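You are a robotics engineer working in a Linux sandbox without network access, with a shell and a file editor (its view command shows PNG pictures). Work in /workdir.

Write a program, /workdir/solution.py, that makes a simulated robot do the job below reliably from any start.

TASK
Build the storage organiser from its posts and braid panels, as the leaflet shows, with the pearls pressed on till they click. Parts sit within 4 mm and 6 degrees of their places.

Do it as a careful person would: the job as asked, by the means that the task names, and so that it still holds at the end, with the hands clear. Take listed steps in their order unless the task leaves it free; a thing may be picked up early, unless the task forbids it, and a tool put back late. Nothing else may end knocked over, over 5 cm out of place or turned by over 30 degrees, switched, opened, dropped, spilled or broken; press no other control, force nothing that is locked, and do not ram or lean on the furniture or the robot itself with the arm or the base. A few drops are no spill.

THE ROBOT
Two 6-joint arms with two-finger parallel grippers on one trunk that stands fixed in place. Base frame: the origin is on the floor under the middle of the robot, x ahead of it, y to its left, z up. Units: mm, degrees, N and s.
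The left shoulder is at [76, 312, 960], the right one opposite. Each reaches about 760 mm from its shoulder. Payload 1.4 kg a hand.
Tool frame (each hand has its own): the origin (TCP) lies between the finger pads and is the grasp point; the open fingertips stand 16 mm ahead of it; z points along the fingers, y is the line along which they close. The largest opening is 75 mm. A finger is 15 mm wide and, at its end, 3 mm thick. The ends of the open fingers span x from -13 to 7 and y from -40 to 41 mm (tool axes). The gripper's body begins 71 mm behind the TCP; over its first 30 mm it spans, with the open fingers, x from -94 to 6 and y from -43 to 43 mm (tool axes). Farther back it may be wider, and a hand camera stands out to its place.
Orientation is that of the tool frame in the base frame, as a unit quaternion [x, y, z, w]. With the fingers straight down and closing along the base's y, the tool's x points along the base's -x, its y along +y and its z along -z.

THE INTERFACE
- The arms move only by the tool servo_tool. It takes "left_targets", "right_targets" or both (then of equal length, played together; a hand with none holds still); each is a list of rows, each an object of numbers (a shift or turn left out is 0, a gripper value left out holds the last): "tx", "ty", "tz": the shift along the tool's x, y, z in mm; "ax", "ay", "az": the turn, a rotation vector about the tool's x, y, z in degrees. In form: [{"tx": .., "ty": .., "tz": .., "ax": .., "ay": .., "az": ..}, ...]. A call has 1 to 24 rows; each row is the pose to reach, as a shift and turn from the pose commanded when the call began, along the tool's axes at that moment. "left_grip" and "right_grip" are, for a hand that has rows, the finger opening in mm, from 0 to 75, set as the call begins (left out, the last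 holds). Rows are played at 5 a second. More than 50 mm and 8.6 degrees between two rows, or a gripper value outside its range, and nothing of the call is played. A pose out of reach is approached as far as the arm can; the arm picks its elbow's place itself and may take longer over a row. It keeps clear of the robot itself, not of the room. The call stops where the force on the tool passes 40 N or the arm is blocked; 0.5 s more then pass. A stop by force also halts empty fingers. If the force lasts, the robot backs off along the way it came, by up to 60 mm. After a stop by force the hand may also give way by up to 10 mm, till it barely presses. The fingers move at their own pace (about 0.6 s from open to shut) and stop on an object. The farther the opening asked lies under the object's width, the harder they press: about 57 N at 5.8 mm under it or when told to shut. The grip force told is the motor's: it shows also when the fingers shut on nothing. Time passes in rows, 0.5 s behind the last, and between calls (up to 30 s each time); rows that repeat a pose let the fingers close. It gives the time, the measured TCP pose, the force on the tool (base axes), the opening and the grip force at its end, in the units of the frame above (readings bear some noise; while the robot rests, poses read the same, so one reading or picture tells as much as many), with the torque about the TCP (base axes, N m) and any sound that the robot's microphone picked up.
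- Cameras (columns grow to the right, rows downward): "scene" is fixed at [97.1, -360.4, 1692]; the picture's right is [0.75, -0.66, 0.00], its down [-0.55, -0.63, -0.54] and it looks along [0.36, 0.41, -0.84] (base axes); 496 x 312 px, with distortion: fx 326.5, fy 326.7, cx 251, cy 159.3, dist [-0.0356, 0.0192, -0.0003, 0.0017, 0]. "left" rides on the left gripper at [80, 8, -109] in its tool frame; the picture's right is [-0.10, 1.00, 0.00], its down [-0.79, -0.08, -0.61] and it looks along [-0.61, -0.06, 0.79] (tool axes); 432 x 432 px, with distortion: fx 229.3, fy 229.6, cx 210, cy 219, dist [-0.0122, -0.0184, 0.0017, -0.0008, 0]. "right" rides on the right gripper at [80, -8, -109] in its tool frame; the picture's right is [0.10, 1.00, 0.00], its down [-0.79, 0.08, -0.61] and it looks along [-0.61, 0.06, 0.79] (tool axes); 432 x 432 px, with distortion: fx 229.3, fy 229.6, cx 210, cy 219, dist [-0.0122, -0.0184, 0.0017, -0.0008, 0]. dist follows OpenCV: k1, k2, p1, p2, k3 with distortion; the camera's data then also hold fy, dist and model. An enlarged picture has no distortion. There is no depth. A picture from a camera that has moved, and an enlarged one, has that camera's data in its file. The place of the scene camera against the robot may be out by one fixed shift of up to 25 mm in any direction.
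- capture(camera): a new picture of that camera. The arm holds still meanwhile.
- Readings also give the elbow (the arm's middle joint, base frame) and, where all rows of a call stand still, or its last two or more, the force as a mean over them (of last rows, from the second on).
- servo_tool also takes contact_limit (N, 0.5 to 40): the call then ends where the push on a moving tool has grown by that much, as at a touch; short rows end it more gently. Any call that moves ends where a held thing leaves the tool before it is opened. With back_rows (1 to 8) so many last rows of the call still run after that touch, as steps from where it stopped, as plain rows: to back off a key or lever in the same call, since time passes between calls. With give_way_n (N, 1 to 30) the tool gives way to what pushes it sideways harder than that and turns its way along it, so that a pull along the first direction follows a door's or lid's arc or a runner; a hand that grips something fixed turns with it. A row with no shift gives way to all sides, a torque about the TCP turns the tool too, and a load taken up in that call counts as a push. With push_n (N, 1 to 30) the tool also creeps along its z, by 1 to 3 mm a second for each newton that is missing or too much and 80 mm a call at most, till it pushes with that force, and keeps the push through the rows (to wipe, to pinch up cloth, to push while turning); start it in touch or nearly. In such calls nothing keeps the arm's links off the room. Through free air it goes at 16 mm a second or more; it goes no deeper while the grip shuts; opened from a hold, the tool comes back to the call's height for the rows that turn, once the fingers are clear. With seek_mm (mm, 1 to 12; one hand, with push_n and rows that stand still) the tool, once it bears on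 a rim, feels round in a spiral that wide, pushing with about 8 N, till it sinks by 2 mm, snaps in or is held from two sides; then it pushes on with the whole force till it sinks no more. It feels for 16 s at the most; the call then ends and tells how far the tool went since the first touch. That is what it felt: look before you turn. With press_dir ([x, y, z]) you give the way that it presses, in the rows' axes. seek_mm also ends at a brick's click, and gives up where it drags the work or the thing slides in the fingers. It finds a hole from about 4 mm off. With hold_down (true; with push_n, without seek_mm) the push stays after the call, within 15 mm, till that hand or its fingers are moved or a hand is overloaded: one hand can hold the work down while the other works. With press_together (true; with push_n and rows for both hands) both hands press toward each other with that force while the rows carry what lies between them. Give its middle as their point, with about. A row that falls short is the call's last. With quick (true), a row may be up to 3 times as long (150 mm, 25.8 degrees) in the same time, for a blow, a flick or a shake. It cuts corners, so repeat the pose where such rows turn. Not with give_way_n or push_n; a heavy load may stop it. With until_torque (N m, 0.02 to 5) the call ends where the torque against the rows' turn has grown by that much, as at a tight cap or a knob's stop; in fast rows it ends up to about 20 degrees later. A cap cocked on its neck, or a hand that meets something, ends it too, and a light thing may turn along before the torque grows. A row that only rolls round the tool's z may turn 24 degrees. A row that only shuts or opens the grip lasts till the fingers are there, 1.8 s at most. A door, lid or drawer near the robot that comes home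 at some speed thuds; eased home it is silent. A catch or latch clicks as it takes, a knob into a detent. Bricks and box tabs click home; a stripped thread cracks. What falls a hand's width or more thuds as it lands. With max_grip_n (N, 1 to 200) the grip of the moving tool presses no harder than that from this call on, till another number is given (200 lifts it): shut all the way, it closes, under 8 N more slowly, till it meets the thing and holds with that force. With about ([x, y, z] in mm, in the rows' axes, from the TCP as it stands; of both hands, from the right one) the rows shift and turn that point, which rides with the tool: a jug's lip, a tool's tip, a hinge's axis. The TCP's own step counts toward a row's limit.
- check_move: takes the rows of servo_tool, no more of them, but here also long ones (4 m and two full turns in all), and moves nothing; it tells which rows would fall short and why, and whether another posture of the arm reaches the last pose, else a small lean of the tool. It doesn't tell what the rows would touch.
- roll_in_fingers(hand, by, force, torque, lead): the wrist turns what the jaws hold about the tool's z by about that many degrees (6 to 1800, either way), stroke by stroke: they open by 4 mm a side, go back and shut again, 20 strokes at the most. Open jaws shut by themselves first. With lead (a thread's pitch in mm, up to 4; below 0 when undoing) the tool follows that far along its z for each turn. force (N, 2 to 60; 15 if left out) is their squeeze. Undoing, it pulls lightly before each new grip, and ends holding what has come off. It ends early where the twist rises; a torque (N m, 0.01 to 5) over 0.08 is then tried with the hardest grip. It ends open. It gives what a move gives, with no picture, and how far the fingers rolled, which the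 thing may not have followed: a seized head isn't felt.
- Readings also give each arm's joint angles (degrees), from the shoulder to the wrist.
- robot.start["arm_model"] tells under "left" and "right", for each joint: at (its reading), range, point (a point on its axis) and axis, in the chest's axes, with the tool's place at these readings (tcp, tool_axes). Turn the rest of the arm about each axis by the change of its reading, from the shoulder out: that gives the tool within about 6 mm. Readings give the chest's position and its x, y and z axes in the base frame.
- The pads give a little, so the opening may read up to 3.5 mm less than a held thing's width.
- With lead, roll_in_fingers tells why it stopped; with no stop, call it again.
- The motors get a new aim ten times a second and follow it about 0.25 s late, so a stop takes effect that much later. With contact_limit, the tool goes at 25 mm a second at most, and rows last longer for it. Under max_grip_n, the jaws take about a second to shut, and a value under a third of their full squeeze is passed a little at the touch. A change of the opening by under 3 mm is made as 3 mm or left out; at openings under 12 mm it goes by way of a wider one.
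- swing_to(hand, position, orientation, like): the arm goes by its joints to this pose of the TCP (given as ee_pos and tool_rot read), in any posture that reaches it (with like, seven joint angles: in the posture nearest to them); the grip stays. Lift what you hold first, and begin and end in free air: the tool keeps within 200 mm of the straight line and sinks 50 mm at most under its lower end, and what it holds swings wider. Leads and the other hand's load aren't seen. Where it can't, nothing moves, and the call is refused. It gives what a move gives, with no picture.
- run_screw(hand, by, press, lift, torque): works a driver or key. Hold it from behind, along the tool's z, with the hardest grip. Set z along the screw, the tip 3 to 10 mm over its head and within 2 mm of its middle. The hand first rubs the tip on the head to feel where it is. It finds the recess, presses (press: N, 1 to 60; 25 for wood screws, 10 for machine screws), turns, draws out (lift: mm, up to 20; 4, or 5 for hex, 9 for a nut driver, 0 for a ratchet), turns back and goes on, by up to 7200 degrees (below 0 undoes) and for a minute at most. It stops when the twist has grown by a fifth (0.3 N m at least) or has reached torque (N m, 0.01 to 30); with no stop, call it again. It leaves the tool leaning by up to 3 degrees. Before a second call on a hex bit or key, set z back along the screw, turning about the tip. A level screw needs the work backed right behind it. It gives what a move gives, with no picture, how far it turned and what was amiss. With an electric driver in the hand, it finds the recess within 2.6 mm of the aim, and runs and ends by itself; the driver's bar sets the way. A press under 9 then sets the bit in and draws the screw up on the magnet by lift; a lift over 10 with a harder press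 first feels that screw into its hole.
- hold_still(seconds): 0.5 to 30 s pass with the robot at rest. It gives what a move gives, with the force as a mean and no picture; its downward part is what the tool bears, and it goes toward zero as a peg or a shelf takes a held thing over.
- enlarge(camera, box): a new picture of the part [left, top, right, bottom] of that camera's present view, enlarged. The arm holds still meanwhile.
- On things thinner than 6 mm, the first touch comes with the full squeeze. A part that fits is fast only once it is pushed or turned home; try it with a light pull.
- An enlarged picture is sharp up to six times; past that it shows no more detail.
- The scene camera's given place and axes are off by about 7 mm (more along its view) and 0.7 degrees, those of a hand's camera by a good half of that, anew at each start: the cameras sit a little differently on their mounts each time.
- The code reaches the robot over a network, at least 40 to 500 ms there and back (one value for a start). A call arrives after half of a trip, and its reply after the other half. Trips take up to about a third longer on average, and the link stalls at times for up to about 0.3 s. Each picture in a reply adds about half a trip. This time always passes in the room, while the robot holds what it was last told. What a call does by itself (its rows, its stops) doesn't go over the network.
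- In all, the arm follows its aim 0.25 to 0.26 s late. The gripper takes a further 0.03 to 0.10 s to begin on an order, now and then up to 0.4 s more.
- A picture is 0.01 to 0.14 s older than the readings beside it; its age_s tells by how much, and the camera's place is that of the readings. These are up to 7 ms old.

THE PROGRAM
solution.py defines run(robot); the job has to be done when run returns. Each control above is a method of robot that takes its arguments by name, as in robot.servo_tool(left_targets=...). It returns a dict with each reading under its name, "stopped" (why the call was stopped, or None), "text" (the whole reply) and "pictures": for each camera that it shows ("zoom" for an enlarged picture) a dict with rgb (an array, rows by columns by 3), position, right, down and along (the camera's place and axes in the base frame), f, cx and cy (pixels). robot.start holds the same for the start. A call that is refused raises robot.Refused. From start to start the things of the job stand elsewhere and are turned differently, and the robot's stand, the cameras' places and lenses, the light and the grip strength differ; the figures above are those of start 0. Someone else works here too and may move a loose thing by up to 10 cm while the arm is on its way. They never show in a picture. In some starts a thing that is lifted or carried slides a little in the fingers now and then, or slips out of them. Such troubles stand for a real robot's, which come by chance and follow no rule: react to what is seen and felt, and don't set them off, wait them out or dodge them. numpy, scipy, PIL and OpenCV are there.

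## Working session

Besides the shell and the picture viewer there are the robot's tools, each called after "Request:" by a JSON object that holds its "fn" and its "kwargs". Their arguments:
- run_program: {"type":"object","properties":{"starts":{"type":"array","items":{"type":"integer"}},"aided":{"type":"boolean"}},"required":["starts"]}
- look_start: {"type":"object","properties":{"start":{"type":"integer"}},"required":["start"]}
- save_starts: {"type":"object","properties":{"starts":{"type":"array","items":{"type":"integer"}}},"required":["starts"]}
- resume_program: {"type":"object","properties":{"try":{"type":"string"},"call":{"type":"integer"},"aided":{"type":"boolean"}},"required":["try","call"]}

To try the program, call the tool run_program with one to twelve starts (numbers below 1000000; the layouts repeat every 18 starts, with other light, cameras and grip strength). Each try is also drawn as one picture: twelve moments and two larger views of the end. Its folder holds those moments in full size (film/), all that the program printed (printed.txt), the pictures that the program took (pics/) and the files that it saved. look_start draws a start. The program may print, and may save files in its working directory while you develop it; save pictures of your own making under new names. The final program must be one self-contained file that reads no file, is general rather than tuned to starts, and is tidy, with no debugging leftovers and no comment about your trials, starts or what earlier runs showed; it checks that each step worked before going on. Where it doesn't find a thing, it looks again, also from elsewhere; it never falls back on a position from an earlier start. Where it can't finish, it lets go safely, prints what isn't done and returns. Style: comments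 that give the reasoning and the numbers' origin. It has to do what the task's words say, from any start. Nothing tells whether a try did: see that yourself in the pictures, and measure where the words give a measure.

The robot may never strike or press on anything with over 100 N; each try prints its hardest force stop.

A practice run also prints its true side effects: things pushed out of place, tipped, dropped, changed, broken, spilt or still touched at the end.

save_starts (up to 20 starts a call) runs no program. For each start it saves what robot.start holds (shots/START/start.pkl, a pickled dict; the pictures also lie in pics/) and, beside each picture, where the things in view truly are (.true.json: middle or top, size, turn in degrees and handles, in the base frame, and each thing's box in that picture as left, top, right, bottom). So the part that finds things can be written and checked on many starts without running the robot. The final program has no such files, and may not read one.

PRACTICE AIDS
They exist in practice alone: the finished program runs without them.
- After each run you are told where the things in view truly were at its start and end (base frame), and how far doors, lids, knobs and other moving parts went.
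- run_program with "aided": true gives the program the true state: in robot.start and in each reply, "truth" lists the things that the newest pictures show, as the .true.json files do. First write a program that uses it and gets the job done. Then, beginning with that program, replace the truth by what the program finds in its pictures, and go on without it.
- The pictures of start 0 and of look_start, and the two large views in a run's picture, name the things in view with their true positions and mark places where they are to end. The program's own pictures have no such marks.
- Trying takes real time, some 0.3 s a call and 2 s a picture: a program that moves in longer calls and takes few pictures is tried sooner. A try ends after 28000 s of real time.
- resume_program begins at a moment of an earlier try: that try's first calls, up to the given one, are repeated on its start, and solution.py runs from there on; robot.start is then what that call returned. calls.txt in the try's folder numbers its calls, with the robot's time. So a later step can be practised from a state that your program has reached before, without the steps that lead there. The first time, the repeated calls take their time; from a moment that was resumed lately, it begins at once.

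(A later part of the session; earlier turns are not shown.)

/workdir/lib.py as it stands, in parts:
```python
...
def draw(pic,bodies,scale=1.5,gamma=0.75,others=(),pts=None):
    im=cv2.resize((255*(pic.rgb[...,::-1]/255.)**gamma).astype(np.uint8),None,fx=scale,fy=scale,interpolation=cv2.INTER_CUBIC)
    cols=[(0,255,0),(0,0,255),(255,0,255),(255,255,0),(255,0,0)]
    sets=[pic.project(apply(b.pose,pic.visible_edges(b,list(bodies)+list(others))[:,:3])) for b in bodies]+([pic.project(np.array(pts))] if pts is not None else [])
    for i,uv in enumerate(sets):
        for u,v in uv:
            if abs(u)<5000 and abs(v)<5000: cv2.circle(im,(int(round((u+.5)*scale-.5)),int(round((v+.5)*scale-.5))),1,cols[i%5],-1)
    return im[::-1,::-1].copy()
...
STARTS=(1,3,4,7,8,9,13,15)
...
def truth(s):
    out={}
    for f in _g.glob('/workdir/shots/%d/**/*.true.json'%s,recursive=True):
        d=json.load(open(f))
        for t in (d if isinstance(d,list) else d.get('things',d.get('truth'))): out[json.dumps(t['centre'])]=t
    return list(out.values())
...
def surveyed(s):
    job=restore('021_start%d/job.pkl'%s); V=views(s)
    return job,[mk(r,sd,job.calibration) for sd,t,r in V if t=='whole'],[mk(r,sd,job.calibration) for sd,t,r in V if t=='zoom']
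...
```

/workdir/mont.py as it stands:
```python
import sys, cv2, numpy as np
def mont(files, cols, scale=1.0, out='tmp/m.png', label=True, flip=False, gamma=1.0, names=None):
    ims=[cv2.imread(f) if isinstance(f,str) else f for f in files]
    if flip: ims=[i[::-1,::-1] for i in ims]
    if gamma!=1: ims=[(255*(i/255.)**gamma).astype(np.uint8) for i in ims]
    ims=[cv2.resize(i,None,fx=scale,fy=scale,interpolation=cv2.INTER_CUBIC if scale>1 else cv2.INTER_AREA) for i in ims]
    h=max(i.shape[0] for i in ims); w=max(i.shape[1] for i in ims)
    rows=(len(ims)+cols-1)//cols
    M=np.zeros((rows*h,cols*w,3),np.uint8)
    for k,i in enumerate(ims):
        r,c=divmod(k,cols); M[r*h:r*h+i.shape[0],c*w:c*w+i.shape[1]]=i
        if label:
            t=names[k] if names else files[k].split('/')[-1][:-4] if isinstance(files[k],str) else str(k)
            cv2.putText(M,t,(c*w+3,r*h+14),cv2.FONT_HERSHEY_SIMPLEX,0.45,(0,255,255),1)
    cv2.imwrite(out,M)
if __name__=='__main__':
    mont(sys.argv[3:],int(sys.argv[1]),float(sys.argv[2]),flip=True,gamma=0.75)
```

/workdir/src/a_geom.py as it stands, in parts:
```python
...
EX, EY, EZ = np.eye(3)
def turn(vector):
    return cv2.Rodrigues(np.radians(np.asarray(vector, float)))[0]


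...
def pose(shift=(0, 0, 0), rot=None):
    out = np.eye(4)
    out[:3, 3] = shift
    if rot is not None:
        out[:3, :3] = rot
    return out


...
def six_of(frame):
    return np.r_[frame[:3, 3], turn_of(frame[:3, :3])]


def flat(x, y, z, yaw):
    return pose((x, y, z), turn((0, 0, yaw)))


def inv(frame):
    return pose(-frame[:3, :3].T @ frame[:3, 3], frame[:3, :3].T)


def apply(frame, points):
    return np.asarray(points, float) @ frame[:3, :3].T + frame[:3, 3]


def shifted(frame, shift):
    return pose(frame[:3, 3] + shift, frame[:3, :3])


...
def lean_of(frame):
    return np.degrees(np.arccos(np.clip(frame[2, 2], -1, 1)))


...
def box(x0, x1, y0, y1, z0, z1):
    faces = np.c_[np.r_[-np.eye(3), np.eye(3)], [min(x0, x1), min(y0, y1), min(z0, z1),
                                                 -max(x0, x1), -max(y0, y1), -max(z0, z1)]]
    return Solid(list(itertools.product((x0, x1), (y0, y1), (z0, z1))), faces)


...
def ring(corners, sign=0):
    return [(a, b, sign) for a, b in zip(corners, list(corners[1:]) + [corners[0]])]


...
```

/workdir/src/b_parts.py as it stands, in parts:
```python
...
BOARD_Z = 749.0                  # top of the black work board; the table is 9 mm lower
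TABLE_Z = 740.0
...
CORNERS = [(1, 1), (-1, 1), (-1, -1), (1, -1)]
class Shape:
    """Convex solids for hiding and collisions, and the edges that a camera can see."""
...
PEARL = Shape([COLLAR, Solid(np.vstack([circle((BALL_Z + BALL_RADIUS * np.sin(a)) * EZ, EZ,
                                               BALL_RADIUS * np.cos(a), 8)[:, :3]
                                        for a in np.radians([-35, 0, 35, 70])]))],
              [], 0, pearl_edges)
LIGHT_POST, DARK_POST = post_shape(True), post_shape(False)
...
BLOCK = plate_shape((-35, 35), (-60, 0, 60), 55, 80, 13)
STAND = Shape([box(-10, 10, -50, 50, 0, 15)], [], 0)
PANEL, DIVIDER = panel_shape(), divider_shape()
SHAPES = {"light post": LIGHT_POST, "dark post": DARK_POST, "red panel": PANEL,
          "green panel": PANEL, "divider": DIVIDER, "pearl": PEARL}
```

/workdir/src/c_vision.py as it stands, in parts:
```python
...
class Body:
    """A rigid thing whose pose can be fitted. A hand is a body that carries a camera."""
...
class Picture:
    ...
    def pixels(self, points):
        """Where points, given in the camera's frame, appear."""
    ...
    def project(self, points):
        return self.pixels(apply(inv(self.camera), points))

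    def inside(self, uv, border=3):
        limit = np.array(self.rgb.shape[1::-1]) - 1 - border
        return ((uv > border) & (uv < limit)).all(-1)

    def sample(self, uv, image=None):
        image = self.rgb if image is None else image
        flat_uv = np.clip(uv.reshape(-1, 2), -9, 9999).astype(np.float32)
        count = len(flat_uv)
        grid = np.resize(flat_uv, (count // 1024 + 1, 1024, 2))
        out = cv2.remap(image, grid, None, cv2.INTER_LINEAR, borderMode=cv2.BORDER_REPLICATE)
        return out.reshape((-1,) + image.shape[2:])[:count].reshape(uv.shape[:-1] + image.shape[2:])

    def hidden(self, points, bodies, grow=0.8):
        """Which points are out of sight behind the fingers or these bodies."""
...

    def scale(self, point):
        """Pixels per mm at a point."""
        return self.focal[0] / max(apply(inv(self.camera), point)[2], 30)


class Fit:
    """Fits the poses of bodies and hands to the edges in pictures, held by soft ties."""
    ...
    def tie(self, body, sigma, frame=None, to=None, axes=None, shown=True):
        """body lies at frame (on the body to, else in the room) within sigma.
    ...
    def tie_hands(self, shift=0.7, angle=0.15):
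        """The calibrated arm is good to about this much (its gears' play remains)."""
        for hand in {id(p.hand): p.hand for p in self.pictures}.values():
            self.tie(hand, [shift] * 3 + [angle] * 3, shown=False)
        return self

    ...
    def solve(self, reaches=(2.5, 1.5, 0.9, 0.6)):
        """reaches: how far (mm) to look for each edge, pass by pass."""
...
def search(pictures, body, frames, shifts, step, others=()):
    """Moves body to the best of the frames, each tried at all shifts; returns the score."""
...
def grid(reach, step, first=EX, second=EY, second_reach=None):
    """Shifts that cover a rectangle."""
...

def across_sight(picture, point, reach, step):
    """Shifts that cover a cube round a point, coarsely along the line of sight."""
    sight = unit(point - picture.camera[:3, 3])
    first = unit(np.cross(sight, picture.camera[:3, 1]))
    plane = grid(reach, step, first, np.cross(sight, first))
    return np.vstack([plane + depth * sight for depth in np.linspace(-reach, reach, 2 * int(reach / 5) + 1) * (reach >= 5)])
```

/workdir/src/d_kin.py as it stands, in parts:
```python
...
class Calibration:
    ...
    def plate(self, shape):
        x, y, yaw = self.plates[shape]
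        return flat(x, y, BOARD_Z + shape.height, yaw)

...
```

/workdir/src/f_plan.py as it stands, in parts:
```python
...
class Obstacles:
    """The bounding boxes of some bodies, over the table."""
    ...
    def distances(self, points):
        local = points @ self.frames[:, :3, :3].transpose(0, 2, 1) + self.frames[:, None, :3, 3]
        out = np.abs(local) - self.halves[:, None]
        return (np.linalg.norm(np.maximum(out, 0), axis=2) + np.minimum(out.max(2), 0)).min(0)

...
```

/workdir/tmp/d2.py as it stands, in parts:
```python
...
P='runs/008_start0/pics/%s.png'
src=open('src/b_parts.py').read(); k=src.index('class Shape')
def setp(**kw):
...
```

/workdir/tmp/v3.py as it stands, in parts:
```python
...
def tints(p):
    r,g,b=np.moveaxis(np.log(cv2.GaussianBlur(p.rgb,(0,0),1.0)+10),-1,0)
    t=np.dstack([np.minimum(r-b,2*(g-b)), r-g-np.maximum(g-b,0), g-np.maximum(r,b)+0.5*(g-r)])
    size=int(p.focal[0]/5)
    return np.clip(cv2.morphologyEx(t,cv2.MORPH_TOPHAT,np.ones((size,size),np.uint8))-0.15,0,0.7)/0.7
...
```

View /workdir/tmp/m.png

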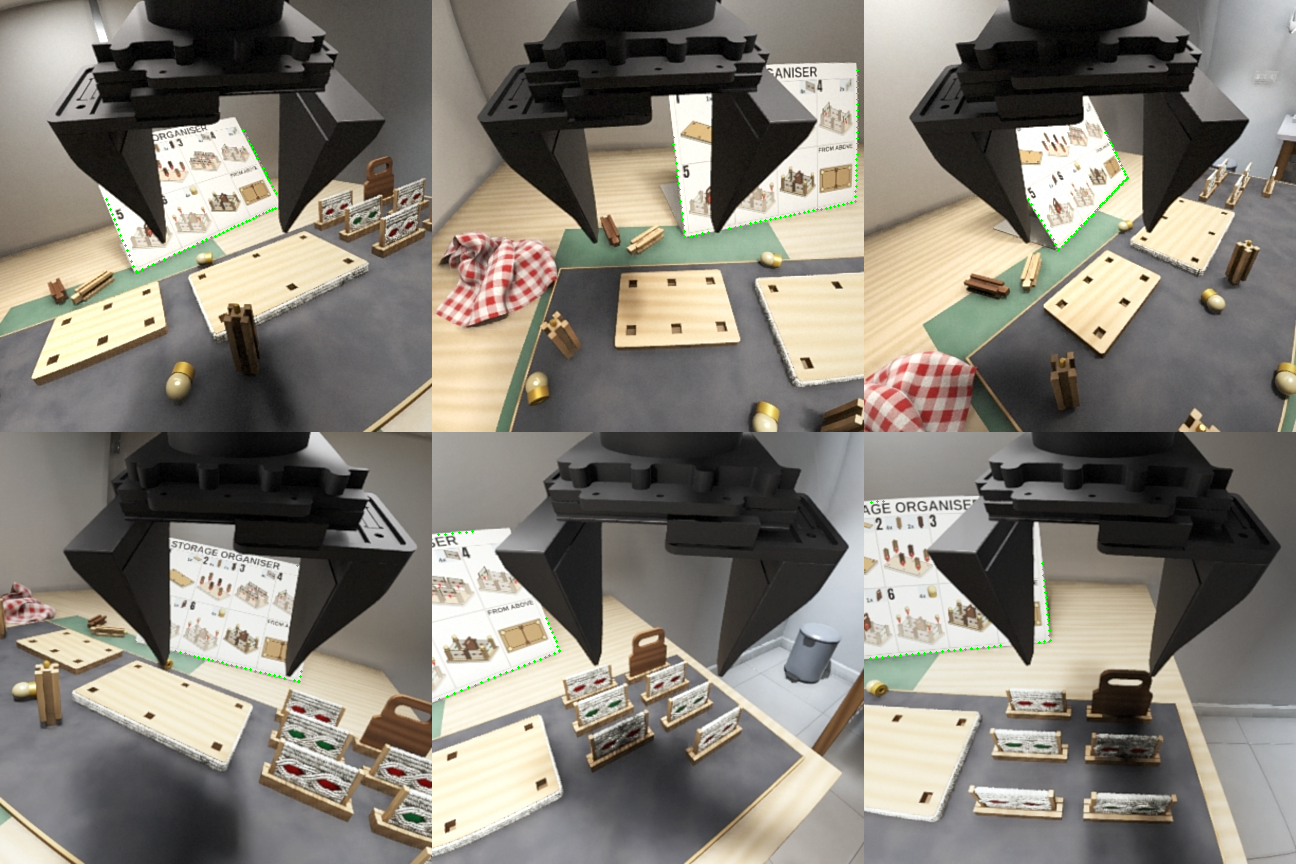

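```bash
cd /workdir; python3 - <<'E'
import re
p='src/b_parts.py'; s=open(p).read()
s=s.replace('''STAND = Shape([box(-10, 10, -50, 50, 0, 15)], [], 0)
''','''STAND = Shape([box(-10, 10, -50, 50, 0, 15)], [], 0)
BOARD = Shape([box(-160, 160, -440, 440, TABLE_Z - BOARD_Z, 0)],
              ring([(160 * sx, 440 * sy, 0) for sx, sy in CORNERS]), 12)
LEAFLET = Shape([box(0, 15, -210, 210, 0, 297)], ring([(0, -210, 0), (0, 210, 0), (0, 210, 297), (0, -210, 297)]), 12)
''')
open(p,'w').write(s)
p='src/c_vision.py'; s=open(p).read()
s=s.replace('''    def scale(self, point):''','''    def tints(self):
        """From 0 to 1, how far each pixel stands out from those round it: as wood or gold, and as a leaf."""
        if "tints" not in self.maps:
            red, green, blue = np.moveaxis(np.log(cv2.GaussianBlur(self.rgb, (0, 0), 1) + 10), -1, 0)

            def peaks(cue, angle):
                size = int(self.focal[0] * np.radians(angle))
                return cv2.morphologyEx(cue, cv2.MORPH_TOPHAT, np.ones((size, size), np.uint8))
            warm = peaks(np.minimum(red - blue, 2 * (green - blue)), 12)
            leaf = np.maximum(peaks(red - green - np.maximum(green - blue, 0), 4), 1.5 * peaks(green - red, 4) - 0.15)
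            self.maps["tints"] = np.sqrt(np.clip(np.dstack([warm, leaf]) - 0.15, 0, 0.7) / 0.7)
        return self.maps["tints"]

    def scale(self, point):''')
s=s.replace("\n\n\n\ndef across_sight","\n\ndef across_sight")
open(p,'w').write(s)
p='src/g_find.py'; s=open(p).read()
s+='''

def outline(pictures, shape, frames, reach):
    """A large thing such as the board, found by its outline near one of the frames, or None."""
    body = Body(shape, frames[0])
    search(pictures, body, frames, grid(reach, 8), 8)
    fit = Fit(pictures).tie(body, [20, 20, 2, 0.5, 0.5, 5]).solve((9, 6, 4, 3))
    return body if fit.support[body][0] > 0.4 else None


def ground(plates, point):
    """The height of whatever lies under a point."""
    return max([TABLE_Z] + [plate.pose[2, 3] for plate in plates
                            if (np.abs(apply(inv(plate.pose), point)[:2]) < plate.shape.half[:2]).all()])


def votes(pictures, points):
    """The tints of points in the room, over all pictures that show them. Only what is really there agrees."""
    total, weights = 0, 0.3
    for picture in pictures:
        local = apply(inv(picture.camera), points)
        uv = picture.pixels(local)
        seen = picture.inside(uv) & (local[:, 2] > 30)
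        seen[seen] = ~picture.hidden(points[seen], [], 4)
        weight = seen * np.minimum(picture.focal[0] / np.linalg.norm(local, axis=1), 1.2) ** 2
        total, weights = total + weight[:, None] * picture.sample(uv, picture.tints()), weights + weight[:, None]
    return (total / weights) ** 2


WARM, LEAF = 0, 1
# Per shape: its tint, points that have it, and the steps and spans (degrees) of its turns standing and lying.
LOOKS = {DARK_POST: (WARM, [(0, 0, z) for z in (-2, 18, 40, 60)], range(0, 90, 15), range(0, 360, 10)),
         PEARL: (WARM, [(0, 0, 5)], [0], range(0, 360, 20)),
         PANEL: (LEAF, [(0, y, 32) for y in (-22, -14, 14, 22)], range(0, 180, 10), range(0, 180, 10)),
         DIVIDER: (WARM, [(0, y, z) for y in (-29, 29) for z in (25, 60, 95)], range(0, 180, 10), range(0, 360, 10))}


def candidates(pictures, shape, spot, level):
    """Poses at which a shape would rest on this level, cover a spot and agree best with the tints."""
    tint, marks, standing, lying = LOOKS[shape]
    for lean, yaws in ((0, standing), (90, lying)):
        half = np.abs(turn((0, lean, 0))) @ shape.half
        cover = grid(half[0] + 6, 4, second_reach=half[1] + 4) + half[2] * EZ
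        frames = [flat(*spot[:2], level, yaw) @ pose(shift, turn((0, lean, 0))) @ pose(-shape.centre)
                  for yaw in yaws for shift in cover[:1]]
        shifts = np.array([(cover - cover[0]) @ turn((0, 0, yaw)).T for yaw in yaws])
        points = np.array([apply(frame, marks) for frame in frames])[:, None] + shifts[:, :, None]
        match = votes(pictures, points.reshape(-1, 3))[:, tint].reshape(points.shape[:-1])
        match = np.sqrt(match).mean(2) ** 2
        best = match.max(1)
        yield best.max(), [shifted(frames[k], shifts[k, match[k].argmax()])
                           for k in np.flatnonzero(best >= max(0.8 * best.max(), 0.1))]


def identify(pictures, spot, shapes, levels, others):
    """The part that best explains a tinted spot, and the share of its edges that the pictures bear out."""
    def sharpness(picture):
        uv = picture.project(spot + np.outer([0, 25], EZ))
        return picture.scale(spot) * picture.inside(uv, 8).mean() * (1 - picture.hidden(spot + np.outer([5, 15, 25], EZ), others).mean())

    pictures = [p for p in sorted(pictures, key=sharpness, reverse=True)[:6] if sharpness(p) > 0]
    found = []
    for shape, level in itertools.product(shapes, levels):
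        for match, frames in candidates(pictures, shape, spot, level):
            if frames:
                body = Body(shape, frames[0])
                found.append((search(pictures[:4], body, frames, grid(9, 1.8), 2.5, others), body, match))
    best = (0, None)
    for score, body, match in sorted(found, key=lambda entry: -entry[0])[:3]:
        own = [copy.copy(picture) for picture in pictures]
        for picture in own:
            picture.hand = copy.copy(picture.hand)
        upright = inv(body.pose) @ pose(apply(body.pose, body.shape.centre))
        fit = Fit(own, others).tie_hands(1, 0.2).tie(body, [9, 9, 2, 0.5, 0.5, 20], axes=upright).solve((4, 2.5, 1.5, 1))
        share, count = fit.support[body]
        DEBUG.append((body, score, match, share, count))
        if count > 40 and share > best[0]:
            best = (share, body)
    return best


DEBUG = []
'''
open(p,'w').write(s)
E
cat > tmp/v5.py <<'E'
from lib import *
import sys,time
NAME={DARK_POST:'post',PEARL:'pearl',PANEL:'panel',DIVIDER:'div'}
for s in map(int,sys.argv[1:]):
    job,W,Z=surveyed(s); b=job.base.pose; t0=time.time()
    board=outline(W,BOARD,[b@flat(0,0,-16,y) for y in (0,-3,3)],110)
    leaf=outline(W,LEAFLET,[b@flat(220,0,-19,y)@pose(rot=turn((0,30,0))) for y in range(-24,25,6)],100)
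    print(s,six_of(inv(b)@board.pose),six_of(inv(b)@leaf.pose),time.time()-t0)
    plates=[board,job.base]+job.fixtures; known=plates[1:]+[leaf]
    spots=apply(b,grid(300,4,second_reach=480)); spots[:,2]=757
    v=votes(W+Z,spots)[:,0]; n=int(round(len(spots)/151)); v=cv2.GaussianBlur(v.reshape(151,-1),(0,0),1).ravel()
    v[Obstacles(known).distances(spots)<6]=0
    T=truth(s); found=[]
    print(time.time()-t0)
    while v.max()>.1:
        spot=spots[v.argmax()]; peak=v.max(); DEBUG.clear()
        levels={ground(plates,spot+d) for d in grid(8,8)}
        share,body=identify(W+Z,spot,[DARK_POST,PEARL,PANEL,DIVIDER],levels,known+found)
        v[np.linalg.norm(spots-spot,axis=1)<16]=0
        c=apply(body.pose,body.shape.centre) if body else spot
        t=min(T,key=lambda t:np.linalg.norm(t['centre']-c))
        print('%.2f'%peak,(spot-b[:3,3])[:2].round(),[(NAME[B.shape],int(lean_of(B.pose)>45),round(float(sc),2),round(float(m),2),round(float(sh),2),n) for B,sc,m,sh,n in DEBUG],(t['name'][:5],(c-t['centre']).round().tolist()) if np.linalg.norm(t['centre']-c)<25 else '')
        if share>.5:
            found.append(body)
            if body.shape in (PANEL,DIVIDER): found.append(Body(STAND,body.pose))
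            v[Obstacles(found).distances(spots)<8]=0
    print(time.time()-t0)
E
python3 tmp/v5.py 4
```

```text
4 [-44.48   1.66 -19.58  -0.13  -0.01   0.04] [223.5    7.57 -19.01  -3.38  29.24  11.81] 3.943256378173828
7.133751392364502
0.87 [-69. 416.] [('pearl', 1, 0.52, 0.88, 0.88, 658), ('pearl', 0, 0.41, 0.87, 0.53, 317), ('div', 0, 0.23, 0.48, 0.32, 391)] 
0.77 [100.  72.] [('pearl', 1, 0.33, 0.82, 0.63, 412), ('pearl', 0, 0.29, 0.8, 0.46, 264), ('post', 1, 0.24, 0.3, 0.23, 347)] 
0.70 [-88. 164.] [('pearl', 1, 0.48, 0.89, 0.69, 396), ('pearl', 0, 0.22, 0.82, 0.37, 218), ('post', 1, 0.18, 0.26, 0.26, 436)] ('pearl', [2.0, -0.0, -2.0])
0.68 [-13. 388.] [('post', 0, 0.48, 0.79, 0.92, 1497), ('pearl', 1, 0.28, 0.79, 0.38, 208), ('div', 0, 0.24, 0.44, 0.33, 317)] ('corne', [2.0, 0.0, -4.0])
0.68 [175. 352.] [('post', 1, 0.49, 0.57, 0.85, 1364), ('pearl', 1, 0.39, 0.77, 0.57, 329), ('pearl', 0, 0.3, 0.73, 0.56, 324)] ('dark ', [4.0, 1.0, -2.0])
0.67 [-200.  216.] [('pearl', 1, 0.5, 0.9, 0.84, 534), ('pearl', 1, 0.35, 0.72, 0.5, 319), ('panel', 0, 0.3, 0.13, 0.34, 265)] ('pearl', [3.0, -1.0, -3.0])
0.62 [147. 300.] [('post', 1, 0.46, 0.57, 0.82, 1177), ('pearl', 1, 0.32, 0.78, 0.59, 340), ('panel', 1, 0.26, 0.22, 0.3, 162)] ('corne', [-2.0, 3.0, 0.0])
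0.60 [-112.   96.] [('post', 0, 0.39, 0.62, 0.9, 1368), ('pearl', 0, 0.23, 0.65, 0.46, 270), ('div', 0, 0.23, 0.24, 0.32, 403)] ('corne', [2.0, -1.0, -5.0])
0.58 [  13. -376.] [('panel', 0, 0.41, 0.41, 0.7, 633), ('post', 1, 0.36, 0.67, 0.47, 768), ('div', 1, 0.27, 0.42, 0.34, 422)] ('braid', [3.0, -0.0, -0.0])
0.58 [-125.  360.] [('post', 0, 0.39, 0.66, 0.82, 1217), ('post', 1, 0.21, 0.44, 0.37, 492), ('div', 0, 0.21, 0.46, 0.35, 388)] ('corne', [2.0, 0.0, -6.0])
0.54 [-129.  404.] [('post', 0, 0.36, 0.61, 0.84, 1316), ('div', 0, 0.24, 0.47, 0.33, 323), ('pearl', 1, 0.21, 0.68, 0.47, 207)] ('dark ', [2.0, 1.0, -1.0])
0.50 [  89. -376.] [('div', 0, 0.63, 0.4, 0.67, 761), ('post', 1, 0.33, 0.41, 0.42, 591), ('div', 1, 0.32, 0.35, 0.31, 188)] ('handl', [4.0, -1.0, 0.0])
0.49 [ -51. -380.] [('panel', 0, 0.42, 0.16, 0.59, 610), ('post', 1, 0.39, 0.64, 0.49, 801), ('div', 0, 0.32, 0.27, 0.46, 595)] ('braid', [8.0, -1.0, -5.0])
0.49 [ -56. -168.] [('panel', 0, 0.46, 0.25, 0.67, 609), ('post', 1, 0.38, 0.51, 0.44, 656), ('pearl', 1, 0.29, 0.62, 0.46, 327)] ('braid', [5.0, 1.0, -6.0])
0.49 [   8. -172.] [('panel', 0, 0.44, 0.18, 0.68, 642), ('post', 1, 0.37, 0.62, 0.55, 828), ('div', 1, 0.28, 0.39, 0.4, 476)] ('braid', [3.0, -0.0, -1.0])
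0.46 [-115. -376.] [('post', 1, 0.48, 0.51, 0.45, 734), ('panel', 0, 0.46, 0.42, 0.66, 682), ('pearl', 1, 0.29, 0.73, 0.44, 314)] ('braid', [3.0, -2.0, -0.0])
0.41 [ 105. -332.] [] 
0.40 [ 105. -316.] [('pearl', 1, 0.59, 0.28, 0.43, 6), ('pearl', 0, 0.42, 0.2, 0.88, 22), ('post', 1, 0.36, 0.21, 0.57, 57)] 
0.39 [ 121. -336.] [('pearl', 1, 0.53, 0.25, 0.0, 0), ('pearl', 1, 0.52, 0.28, 0.64, 9), ('post', 1, 0.41, 0.16, 0.92, 11)] 
0.38 [ 117. -356.] [('post', 1, 0.42, 0.15, 0.75, 9), ('pearl', 0, 0.4, 0.15, 0.83, 10), ('pearl', 1, 0.38, 0.18, 0.0, 0)] 
0.36 [ 121. -320.] [('post', 1, 0.51, 0.23, 0.24, 36), ('pearl', 0, 0.44, 0.23, 0.85, 11), ('div', 0, 0.39, 0.17, 0.46, 129)] 
0.35 [ 133. -348.] [('pearl', 1, 0.59, 0.24, 0.44, 34), ('post', 1, 0.42, 0.25, 0.34, 171), ('div', 0, 0.28, 0.17, 0.28, 156)] 
0.34 [ 137. -328.] [('post', 1, 0.29, 0.34, 0.53, 178), ('post', 0, 0.27, 0.27, 0.28, 117), ('div', 1, 0.26, 0.25, 0.49, 122)] 
0.34 [155. 276.] [('post', 1, 0.45, 0.61, 0.0, 0), ('pearl', 1, 0.34, 0.73, 0.47, 94), ('pearl', 0, 0.26, 0.61, 0.56, 90)] ('corne', [2.0, -1.0, 4.0])Traceback (most recent call last):
  File "/workdir/tmp/v5.py", line 18, in <module>
    share,body=identify(W+Z,spot,[DARK_POST,PEARL,PANEL,DIVIDER],levels,known+found)
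               ~~~~~~~~^^^^^^^^^^^^^^^^^^^^^^^^^^^^^^^^^^^^^^^^^^^^^^^^^^^^^^^^^^^^^
  File "/workdir/src/g_find.py", line 162, in identify
    for match, frames in candidates(pictures, shape, spot, level):
                         ~~~~~~~~~~^^^^^^^^^^^^^^^^^^^^^^^^^^^^^^
  File "/workdir/src/g_find.py", line 146, in candidates
    match = votes(pictures, points.reshape(-1, 3))[:, tint].reshape(points.shape[:-1])
            ~~~~~~~~~~~~~~~~~~~~~~~~~~~~~~~~~~~~~~^^^^^^^^^
TypeError: 'float' object is not subscriptable
```

```bash
cd /workdir; python3 - <<'E'
p='src/g_find.py'; s=open(p).read()
s=s[:s.index('def identify(')]
s+='''def clearest(pictures, spot, others):
    """The six pictures that show a spot largest and least hidden."""
    points = spot + np.outer([0, 12, 25], EZ)
    sizes = [p.scale(spot) * np.mean(p.inside(p.project(points), 8) & ~p.hidden(points, others)) for p in pictures]
    return [pictures[k] for k in np.argsort(sizes)[:-7:-1] if sizes[k] > 0]


def settle(pictures, part, others, reaches=(4, 2.5, 1.5, 1)):
    """Fits a resting part to several pictures; returns the share of its edges that they bear out."""
    own = [copy.copy(picture) for picture in pictures]
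    for picture in own:
        picture.hand = copy.copy(picture.hand)
    level = inv(part.pose) @ pose(apply(part.pose, part.shape.centre))
    # A panel's rows of rope look alike, so its height is not left to the fit.
    height = 0.1 if part.shape is PANEL else 2
    fit = Fit(own, others).tie_hands(1, 0.2).tie(part, [9, 9, height, 0.5, 0.5, 20], axes=level).solve(reaches)
    share, count = fit.support[part]
    return count / (count / max(share, 0.01) + 15 * len(pictures))


def identify(pictures, spot, shapes, levels, others):
    """The part that best explains a tinted spot, and how well."""
    found = []
    for shape, level in itertools.product(shapes, levels):
        for frames in candidates(pictures, shape, spot, level):
            body = Body(shape, frames[0])
            found.append((search(pictures[:4], body, frames, grid(9, 1.8), 2.5, others), body))
    found = [(settle(pictures, body, others), body) for _, body in sorted(found, key=lambda entry: -entry[0])[:3]]
    DEBUG[:] = found
    return max(found, key=lambda entry: entry[0], default=(0, None))


def colours(pictures, part, marks, others):
    """The log colours at some points of a part, from each picture that shows them."""
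    points, seen = apply(part.pose, marks), []
    for picture in pictures:
        uv = picture.project(points)
        seen += list(picture.sample(uv)[picture.inside(uv) & ~picture.hidden(points, others)])
    return np.log(np.reshape(seen, (-1, 3)) + 10)


DEBUG = []
'''
s=s.replace('''        best = match.max(1)
        yield best.max(), [shifted(frames[k], shifts[k, match[k].argmax()])
                           for k in np.flatnonzero(best >= max(0.8 * best.max(), 0.1))]
''','''        best = match.max(1)
        if best.max() > 0.1:
            yield [shifted(frames[k], shifts[k, match[k].argmax()]) for k in np.flatnonzero(best > 0.8 * best.max())]
''')
s=s.replace('''        frames = [flat(*spot[:2], level, yaw) @ pose(shift, turn((0, lean, 0))) @ pose(-shape.centre)
                  for yaw in yaws for shift in cover[:1]]
        shifts = np.array([(cover - cover[0]) @ turn((0, 0, yaw)).T for yaw in yaws])''','''        frames = [flat(*spot[:2], level + half[2], yaw) @ pose(rot=turn((0, lean, 0))) @ pose(-shape.centre) for yaw in yaws]
        shifts = np.array([cover @ turn((0, 0, yaw)).T for yaw in yaws])''').replace("second_reach=half[1] + 4) + half[2] * EZ","second_reach=half[1] + 4)")
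s=s.replace("    total, weights = 0, 0.3\n","    total, weights = np.zeros((len(points), 2)), 0.3\n")
open(p,'w').write(s)
E
cat > tmp/v5.py <<'E'
from lib import *
import sys,time
NAME={DARK_POST:'post',PEARL:'pearl',PANEL:'panel',DIVIDER:'div'}
for s in map(int,sys.argv[1:]):
    job,W,Z=surveyed(s); b=job.base.pose; t0=time.time()
    board=outline(W,BOARD,[b@flat(0,0,-16,y) for y in (0,-3,3)],110)
    leaf=outline(W,LEAFLET,[b@flat(220,0,-19,y)@pose(rot=turn((0,30,0))) for y in range(-24,25,6)],100)
    print(s,six_of(inv(b)@board.pose).round(1),six_of(inv(b)@leaf.pose).round(1)); board.pose[2,3]=BOARD_Z
    plates=[board,job.base]+job.fixtures; known=plates[1:]+[leaf]
    spots=apply(b,grid(300,4,second_reach=480)); spots[:,2]=757
    v=votes(W+Z,spots)[:,0]; n=int(round(len(spots)/151)); v=cv2.GaussianBlur(v.reshape(151,-1),(0,0),1).ravel()
    v[Obstacles(known).distances(spots)<6]=0
    T=truth(s); found=[]; want={DARK_POST:6,PEARL:4,PANEL:6,DIVIDER:1}; n=0; fails=[]
    while v.max()>.1 and sum(want.values()):
        spot=spots[v.argmax()]; peak=v.max(); DEBUG.clear(); n+=1
        levels={ground(plates,spot+d) for d in grid(8,8)}
        P=clearest(W+Z,spot,known+found)
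        share,body=identify(P,spot,[k for k in want if want[k]],levels,known+found) if len(P)>1 else (0,None)
        v[np.linalg.norm(spots-spot,axis=1)<16]=0
        if share>.5:
            c=apply(body.pose,body.shape.centre)
            t=min(T,key=lambda t:np.linalg.norm(t['centre']-c)); f=''
            if body.shape is DARK_POST:
                C=colours(P,body,[(0,0,z) for z in range(5,64,6)],known+found); S=colours(P,body,[(0,0,z) for z in (69,71,73)],known+found)
                f=np.r_[np.median(C[:,0]-C[:,1]),np.median(C[:,1]-C[:,2]),np.median(C[:,1]),np.median(S[:,0]-S[:,1]),np.median(S[:,1]-S[:,2])]
            if body.shape is PANEL:
                C=colours(P,body,[(0,y,z) for y in (-22,-18,-14,14,18,22) for z in (30,32,34)],known+found); f=np.percentile(C[:,0]-C[:,1],(10,50,90))
            print(' ',n,'%.2f'%peak,(c-b[:3,3]).round(),[(NAME[B.shape],int(lean_of(B.pose)>45),round(float(sh),2)) for sh,B in sorted(DEBUG,key=lambda e:-e[0])[:2]],(t['name'][:5],(c-t['centre']).round().tolist()) if np.linalg.norm(t['centre']-c)<25 else '',f)
            found.append(body); want[body.shape]-=1
            if body.shape in (PANEL,DIVIDER): found.append(Body(STAND,body.pose))
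            v[Obstacles(found).distances(spots)<8]=0
        else: fails.append(round(float(share),2))
    print(' time',round(time.time()-t0),list(want.values()),fails)
E
(python3 tmp/v5.py 4 7 > tmp/o1.txt &  python3 tmp/v5.py 3 13 > tmp/o2.txt; wait); cat tmp/o1.txt tmp/o2.txt
```

```text
4 [-44.5   1.7 -19.6  -0.1  -0.    0. ] [223.5   7.6 -19.   -3.4  29.2  11.8]
  1 0.87 [-61. 417.  -6.] [('pearl', 1, 0.78), ('pearl', 0, 0.37)]  
  2 0.77 [105.  81.  -3.] [('pearl', 1, 0.61), ('pearl', 0, 0.41)]  
  3 0.70 [-100.  168.   -6.] [('pearl', 1, 0.64), ('post', 1, 0.24)] ('pearl', [4.0, 0.0, -2.0]) 
  4 0.68 [-18. 388.  23.] [('post', 0, 0.87), ('pearl', 1, 0.34)] ('corne', [2.0, 0.0, -4.0]) [0.28 0.38 4.06 0.28 0.89]
  5 0.68 [199. 360. -16.] [('post', 1, 0.8), ('pearl', 1, 0.49)] ('dark ', [4.0, 1.0, -2.0]) [0.43 0.39 4.46 0.41 0.41]
  6 0.67 [-198.  228.   -6.] [('pearl', 1, 0.74), ('pearl', 1, 0.44)] ('pearl', [2.0, -1.0, -2.0]) 
  7 0.62 [168. 292. -14.] [('post', 1, 0.77), ('panel', 1, 0.25)] ('corne', [-2.0, 3.0, 0.0]) [0.15 0.33 5.38 0.12 0.33]
  8 0.60 [-114.   99.   22.] [('post', 0, 0.85), ('post', 1, 0.34)] ('corne', [2.0, -1.0, -5.0]) [0.28 0.38 4.08 0.33 1.05]
  9 0.58 [  15. -335.   15.] [('panel', 0, 0.66), ('post', 1, 0.45)] ('braid', [3.0, -1.0, 0.0]) [0.11 0.91 1.79]
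  10 0.58 [-129.  359.   22.] [('post', 0, 0.81), ('post', 1, 0.38)] ('corne', [2.0, 1.0, -5.0]) [0.25 0.35 3.55 0.31 0.87]
  11 0.54 [-134.  404.   23.] [('post', 0, 0.79), ('post', 1, 0.36)] ('dark ', [1.0, 1.0, -0.0]) [0.33 0.32 3.57 0.25 0.32]
  12 0.50 [  81. -335.   39.] [('div', 0, 0.59), ('div', 1, 0.38)] ('handl', [3.0, -1.0, 1.0]) 
  13 0.49 [ -49. -335.   15.] [('panel', 0, 0.6)] ('braid', [3.0, -1.0, 0.0]) [-1.07 -0.02  0.02]
  14 0.49 [ -50. -210.   15.] [('panel', 0, 0.6)] ('braid', [3.0, -0.0, -0.0]) [-0.    0.02  1.67]
  15 0.49 [  19. -209.   15.] [('panel', 0, 0.53)] ('braid', [6.0, 0.0, -0.0]) [-0.48 -0.    0.01]
  16 0.46 [-114. -336.   15.] [('panel', 0, 0.61)] ('braid', [3.0, -1.0, 0.0]) [-0.01  0.17  1.  ]
  27 0.33 [  81. -210.   15.] [('panel', 0, 0.66), ('panel', 1, 0.39)] ('braid', [4.0, -0.0, -0.0]) [0.06 0.39 1.74]
 time 74 [0, 0, 0, 0] [0.0, 0.0, 0.0, 0.0, 0.0, 0.0, 0.0, 0.25, 0.0, 0.0]
7 [-45.6   1.5 -19.1  -0.3  -0.1  -0.2] [237.4   8.6 -18.6   0.3  29.4  -1.1]
  1 0.74 [-60. 159.  23.] [('post', 0, 0.79), ('div', 0, 0.39)] ('corne', [7.0, 2.0, -4.0]) [0.39 0.47 4.04 0.26 0.9 ]
  2 0.74 [-41. 274.  -5.] [('pearl', 1, 0.71), ('pearl', 0, 0.5)]  
  3 0.72 [168. 288.  12.] [('post', 0, 0.73), ('pearl', 0, 0.51)] ('corne', [10.0, 1.0, -6.0]) [0.32 0.54 4.63 0.28 0.8 ]
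  4 0.71 [115. 242.  -5.] [('pearl', 1, 0.68), ('post', 1, 0.44)] ('pearl', [8.0, 3.0, -1.0]) 
  5 0.71 [-154.  276.   23.] [('post', 0, 0.86), ('pearl', 1, 0.36)] ('corne', [7.0, 2.0, -4.0]) [0.39 0.46 3.81 0.3  0.97]
  6 0.66 [-122.  357.   -6.] [('pearl', 1, 0.67), ('pearl', 0, 0.25)] ('pearl', [8.0, 3.0, -2.0]) 
  7 0.58 [  14. -336.   15.] [('panel', 0, 0.58), ('post', 1, 0.43)] ('braid', [6.0, 1.0, 0.0]) [0.27 0.73 1.69]
  8 0.57 [ 26. 157.  -5.] [('pearl', 1, 0.59), ('pearl', 0, 0.27)]  
  9 0.54 [ 12. 389.  22.] [('post', 0, 0.83), ('panel', 0, 0.35)] ('dark ', [8.0, 3.0, -1.0]) [0.47 0.35 3.24 0.36 0.37]
  10 0.52 [  81. -336.   38.] [('div', 0, 0.53), ('post', 1, 0.32)] ('handl', [8.0, 1.0, -0.0]) 
  11 0.49 [  80. -354.   23.] [('post', 0, 0.64), ('post', 1, 0.61)] ('handl', [7.0, -17.0, -15.0]) [ nan  nan  nan 0.15 0.12]
  14 0.47 [ -49. -336.   15.] [('panel', 0, 0.56), ('post', 1, 0.35)] ('braid', [7.0, 1.0, 0.0]) [-0.37  0.04  0.07]
  15 0.45 [171. 390. -14.] [('post', 1, 0.73), ('panel', 1, 0.26)] ('corne', [4.0, 1.0, -0.0]) [0.18 0.32 5.18 0.15 0.29]
  16 0.45 [ -50. -210.   15.] [('panel', 0, 0.54)] ('braid', [7.0, 2.0, 0.0]) [0.04 0.1  1.27]
  17 0.44 [  15. -211.   15.] [('panel', 0, 0.6)] ('braid', [7.0, 1.0, 0.0]) [-0.94 -0.08  0.03]
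  28 0.34 [  81. -210.   15.] [('panel', 0, 0.57), ('panel', 1, 0.29)] ('braid', [8.0, 2.0, -0.0]) [0.11 0.31 1.43]
  44 0.21 [-116. -335.   15.] [('panel', 0, 0.6)] ('braid', [6.0, 2.0, 0.0]) [0.03 0.07 0.39]
 time 76 [0, 0, 0, 0] [0.5, 0.0, 0.0, 0.0, 0.0, 0.0, 0.0, 0.0, 0.0, 0.0, 0.0, 0.0, 0.0, 0.09, 0.0, 0.0, 0.0, 0.0, 0.0, 0.0, 0.06, 0.26, 0.24, 0.0, 0.0, 0.46, 0.0]
3 [-44.9   0.7 -19.1  -0.4   0.1  -0.1] [199.2  24.7 -19.2  -1.3  29.9   4.5]
  1 0.81 [-139.  356.   -5.] [('pearl', 1, 0.68), ('pearl', 0, 0.38)] ('pearl', [1.0, 2.0, -1.0]) 
  2 0.79 [151. 306.  13.] [('post', 0, 0.72), ('pearl', 1, 0.46)] ('corne', [4.0, 1.0, -5.0]) [0.3  0.5  4.68 0.2  0.71]
  3 0.73 [-45. 260.  22.] [('post', 0, 0.7), ('pearl', 0, 0.34)] ('corne', [3.0, 1.0, -5.0]) [0.33 0.44 4.28 0.25 0.94]
  4 0.72 [ -8. 382.  23.] [('post', 0, 0.79), ('div', 0, 0.34)] ('corne', [2.0, 1.0, -4.0]) [0.29 0.46 4.3  0.29 0.96]
  5 0.69 [  82. -336.   38.] [('div', 0, 0.58), ('post', 1, 0.47)] ('handl', [4.0, -1.0, 0.0]) 
  6 0.69 [-145.  405.   22.] [('post', 0, 0.78), ('pearl', 1, 0.35)] ('corne', [2.0, 2.0, -5.0]) [0.29 0.42 4.02 0.3  0.89]
  7 0.67 [-145.  131.   -5.] [('pearl', 1, 0.63), ('pearl', 0, 0.44)]  
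  8 0.67 [149. 307.  14.] [('post', 0, 0.7), ('pearl', 1, 0.46)] ('corne', [2.0, 1.0, -4.0]) [ nan  nan  nan 0.2  0.58]
  9 0.66 [-84. 386.  -7.] [('pearl', 1, 0.63), ('pearl', 0, 0.32)] ('pearl', [3.0, 2.0, -3.0]) 
  17 0.51 [-172.  210.   22.] [('post', 0, 0.81), ('pearl', 1, 0.44)] ('dark ', [2.0, 0.0, -1.0]) [0.35 0.31 3.34 0.23 0.29]
  18 0.50 [  15. -336.   15.] [('panel', 0, 0.59), ('panel', 1, 0.47)] ('braid', [2.0, -1.0, 0.0]) [0.36 1.13 1.87]
  23 0.41 [ -50. -336.   15.] [('panel', 0, 0.57), ('pearl', 1, 0.42)] ('braid', [2.0, -1.0, 0.0]) [-1.27 -0.12  0.  ]
  24 0.40 [ -50. -210.   15.] [('panel', 0, 0.56), ('pearl', 1, 0.37)] ('braid', [2.0, 0.0, -0.0]) [0.   0.08 1.73]
  28 0.38 [-115. -336.   15.] [('panel', 0, 0.6), ('panel', 1, 0.44)] ('braid', [2.0, -1.0, -0.0]) [0.01 0.43 1.25]
  29 0.38 [  21. -208.   15.] [('panel', 0, 0.54), ('pearl', 1, 0.4)] ('braid', [9.0, 2.0, -0.0]) [-0.02  0.    0.01]
  31 0.35 [106. 301.  -4.] [('pearl', 1, 0.57), ('pearl', 0, 0.39)]  
  37 0.29 [  83. -211.   15.] [('panel', 0, 0.55), ('panel', 1, 0.38)] ('braid', [5.0, -0.0, -0.0]) [0.04 0.4  1.68]
 time 89 [0, 0, 0, 0] [0.43, 0.0, 0.43, 0.0, 0.36, 0.41, 0.33, 0.28, 0.38, 0.33, 0.0, 0.31, 0.31, 0.3, 0.41, 0.0, 0.0, 0.0, 0.25, 0.0]
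13 [-44.4   0.9 -19.   -0.1   0.2   0. ] [111.   66.6 -15.8  -0.6  31.5  -0.8]
  1 0.88 [ 11. 353.  -5.] [('pearl', 1, 0.79), ('pearl', 0, 0.42)]  
  2 0.76 [137. 298.  13.] [('post', 0, 0.78), ('pearl', 1, 0.49)] ('corne', [2.0, 0.0, -5.0]) [0.36 0.54 4.16 0.36 1.17]
  3 0.71 [-155.  299.   -6.] [('pearl', 1, 0.72), ('pearl', 0, 0.36)] ('pearl', [2.0, 2.0, -2.0]) 
  4 0.66 [  81. -336.   38.] [('div', 0, 0.56), ('post', 1, 0.41)] ('handl', [1.0, -0.0, -0.0]) 
  5 0.64 [-239.  252.  -14.] [('pearl', 1, 0.64), ('pearl', 0, 0.37)]  
  7 0.59 [ 33. 397.  22.] [('post', 0, 0.8), ('panel', 0, 0.42)] ('corne', [2.0, 1.0, -5.0]) [0.32 0.46 3.98 0.38 0.99]
  9 0.56 [-72. 200.  22.] [('post', 0, 0.86), ('pearl', 0, 0.37)] ('corne', [1.0, 0.0, -5.0]) [0.3  0.4  3.5  0.36 1.1 ]
  10 0.56 [-141.  397.   23.] [('post', 0, 0.85), ('pearl', 0, 0.44)] ('corne', [1.0, 1.0, -4.0]) [0.34 0.46 4.1  0.36 1.03]
  11 0.56 [  14. -335.   15.] [('panel', 0, 0.63), ('post', 1, 0.48)] ('braid', [-1.0, 0.0, -0.0]) [0.15 0.88 1.91]
  13 0.53 [  83. -345.   -7.] [('post', 1, 0.55), ('pearl', 1, 0.29)]  [nan nan nan nan nan]
  17 0.47 [  15. -210.   15.] [('panel', 0, 0.65), ('pearl', 1, 0.45)] ('braid', [-0.0, -0.0, -0.0]) [-1.19 -0.16  0.03]
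  20 0.45 [ -50. -209.   15.] [('panel', 0, 0.62), ('post', 1, 0.51)] ('braid', [-0.0, 1.0, -0.0]) [0.03 0.04 1.3 ]
  22 0.43 [ -50. -336.   15.] [('panel', 0, 0.58), ('post', 1, 0.44)] ('braid', [-0.0, -1.0, 0.0]) [-1.    0.01  0.06]
  23 0.39 [169. 320. -17.] [('post', 1, 0.57), ('pearl', 1, 0.49)]  [ nan  nan  nan 0.34 0.5 ]
  25 0.39 [  81. -210.   15.] [('panel', 0, 0.69), ('pearl', 1, 0.45)] ('braid', [1.0, 0.0, -0.0]) [0.1  0.45 1.77]
  33 0.35 [-115. -335.   15.] [('panel', 0, 0.6), ('pearl', 1, 0.41)] ('braid', [-1.0, -0.0, 0.0]) [0.02 0.26 1.11]
  54 0.23 [-234.   56.   -9.] [('pearl', 0, 0.76), ('pearl', 1, 0.42)] ('pearl', [-1.0, 1.0, 1.0]) 
 time 83 [0, 0, 0, 0] [0.0, 0.0, 0.39, 0.0, 0.27, 0.0, 0.41, 0.0, 0.0, 0.0, 0.4, 0.0, 0.0, 0.47, 0.38, 0.0, 0.0, 0.18, 0.39, 0.4, 0.05, 0.0, 0.0, 0.0, 0.22, 0.0, 0.32, 0.0, 0.19, 0.0, 0.11, 0.0, 0.24, 0.0, 0.0, 0.35, 0.0]
numpy/_core/fromnumeric.py:3860: RuntimeWarning: Mean of empty slice.
  return _methods._mean(a, axis=axis, dtype=dtype,
numpy/_core/_methods.py:144: RuntimeWarning: invalid value encountered in scalar divide
  ret = ret.dtype.type(ret / rcount)
numpy/_core/fromnumeric.py:3860: RuntimeWarning: Mean of empty slice.
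  return _methods._mean(a, axis=axis, dtype=dtype,
numpy/_core/_methods.py:144: RuntimeWarning: invalid value encountered in scalar divide
  ret = ret.dtype.type(ret / rcount)
```

```bash
cd /workdir; cat > tmp/v6.py <<'E'
from lib import *
ims=[]
for s in STARTS:
    job,W,Z=surveyed(s); b=job.base.pose
    leaf=outline(W,LEAFLET,[b@flat(220,0,-19,y)@pose(rot=turn((0,30,0))) for y in range(-24,25,6)],100)
    print(s,leaf and six_of(inv(b)@leaf.pose).round(1))
    ims.append(draw(W[9],[leaf] if leaf else [],1,.8))
cv2.imwrite('tmp/m.png',np.vstack([np.hstack(ims[i:i+4]) for i in (0,4)]))
E
python3 tmp/v6.py
```

```text
1 [252.3 -90.9 -19.1  -4.   29.1  13.9]
3 [199.2  24.7 -19.2  -1.3  29.9   4.5]
4 [223.5   7.6 -19.   -3.4  29.2  11.8]
7 [237.4   8.6 -18.6   0.3  29.4  -1.1]
8 [213.   70.  -19.1  -0.3  29.2   0.2]
9 [110.7  79.3 -15.5  -0.4  32.2  -0.4]
13 [111.   66.6 -15.8  -0.6  31.5  -0.8]
15 [243.8  53.9 -18.    0.9  29.8  -3.1]
```

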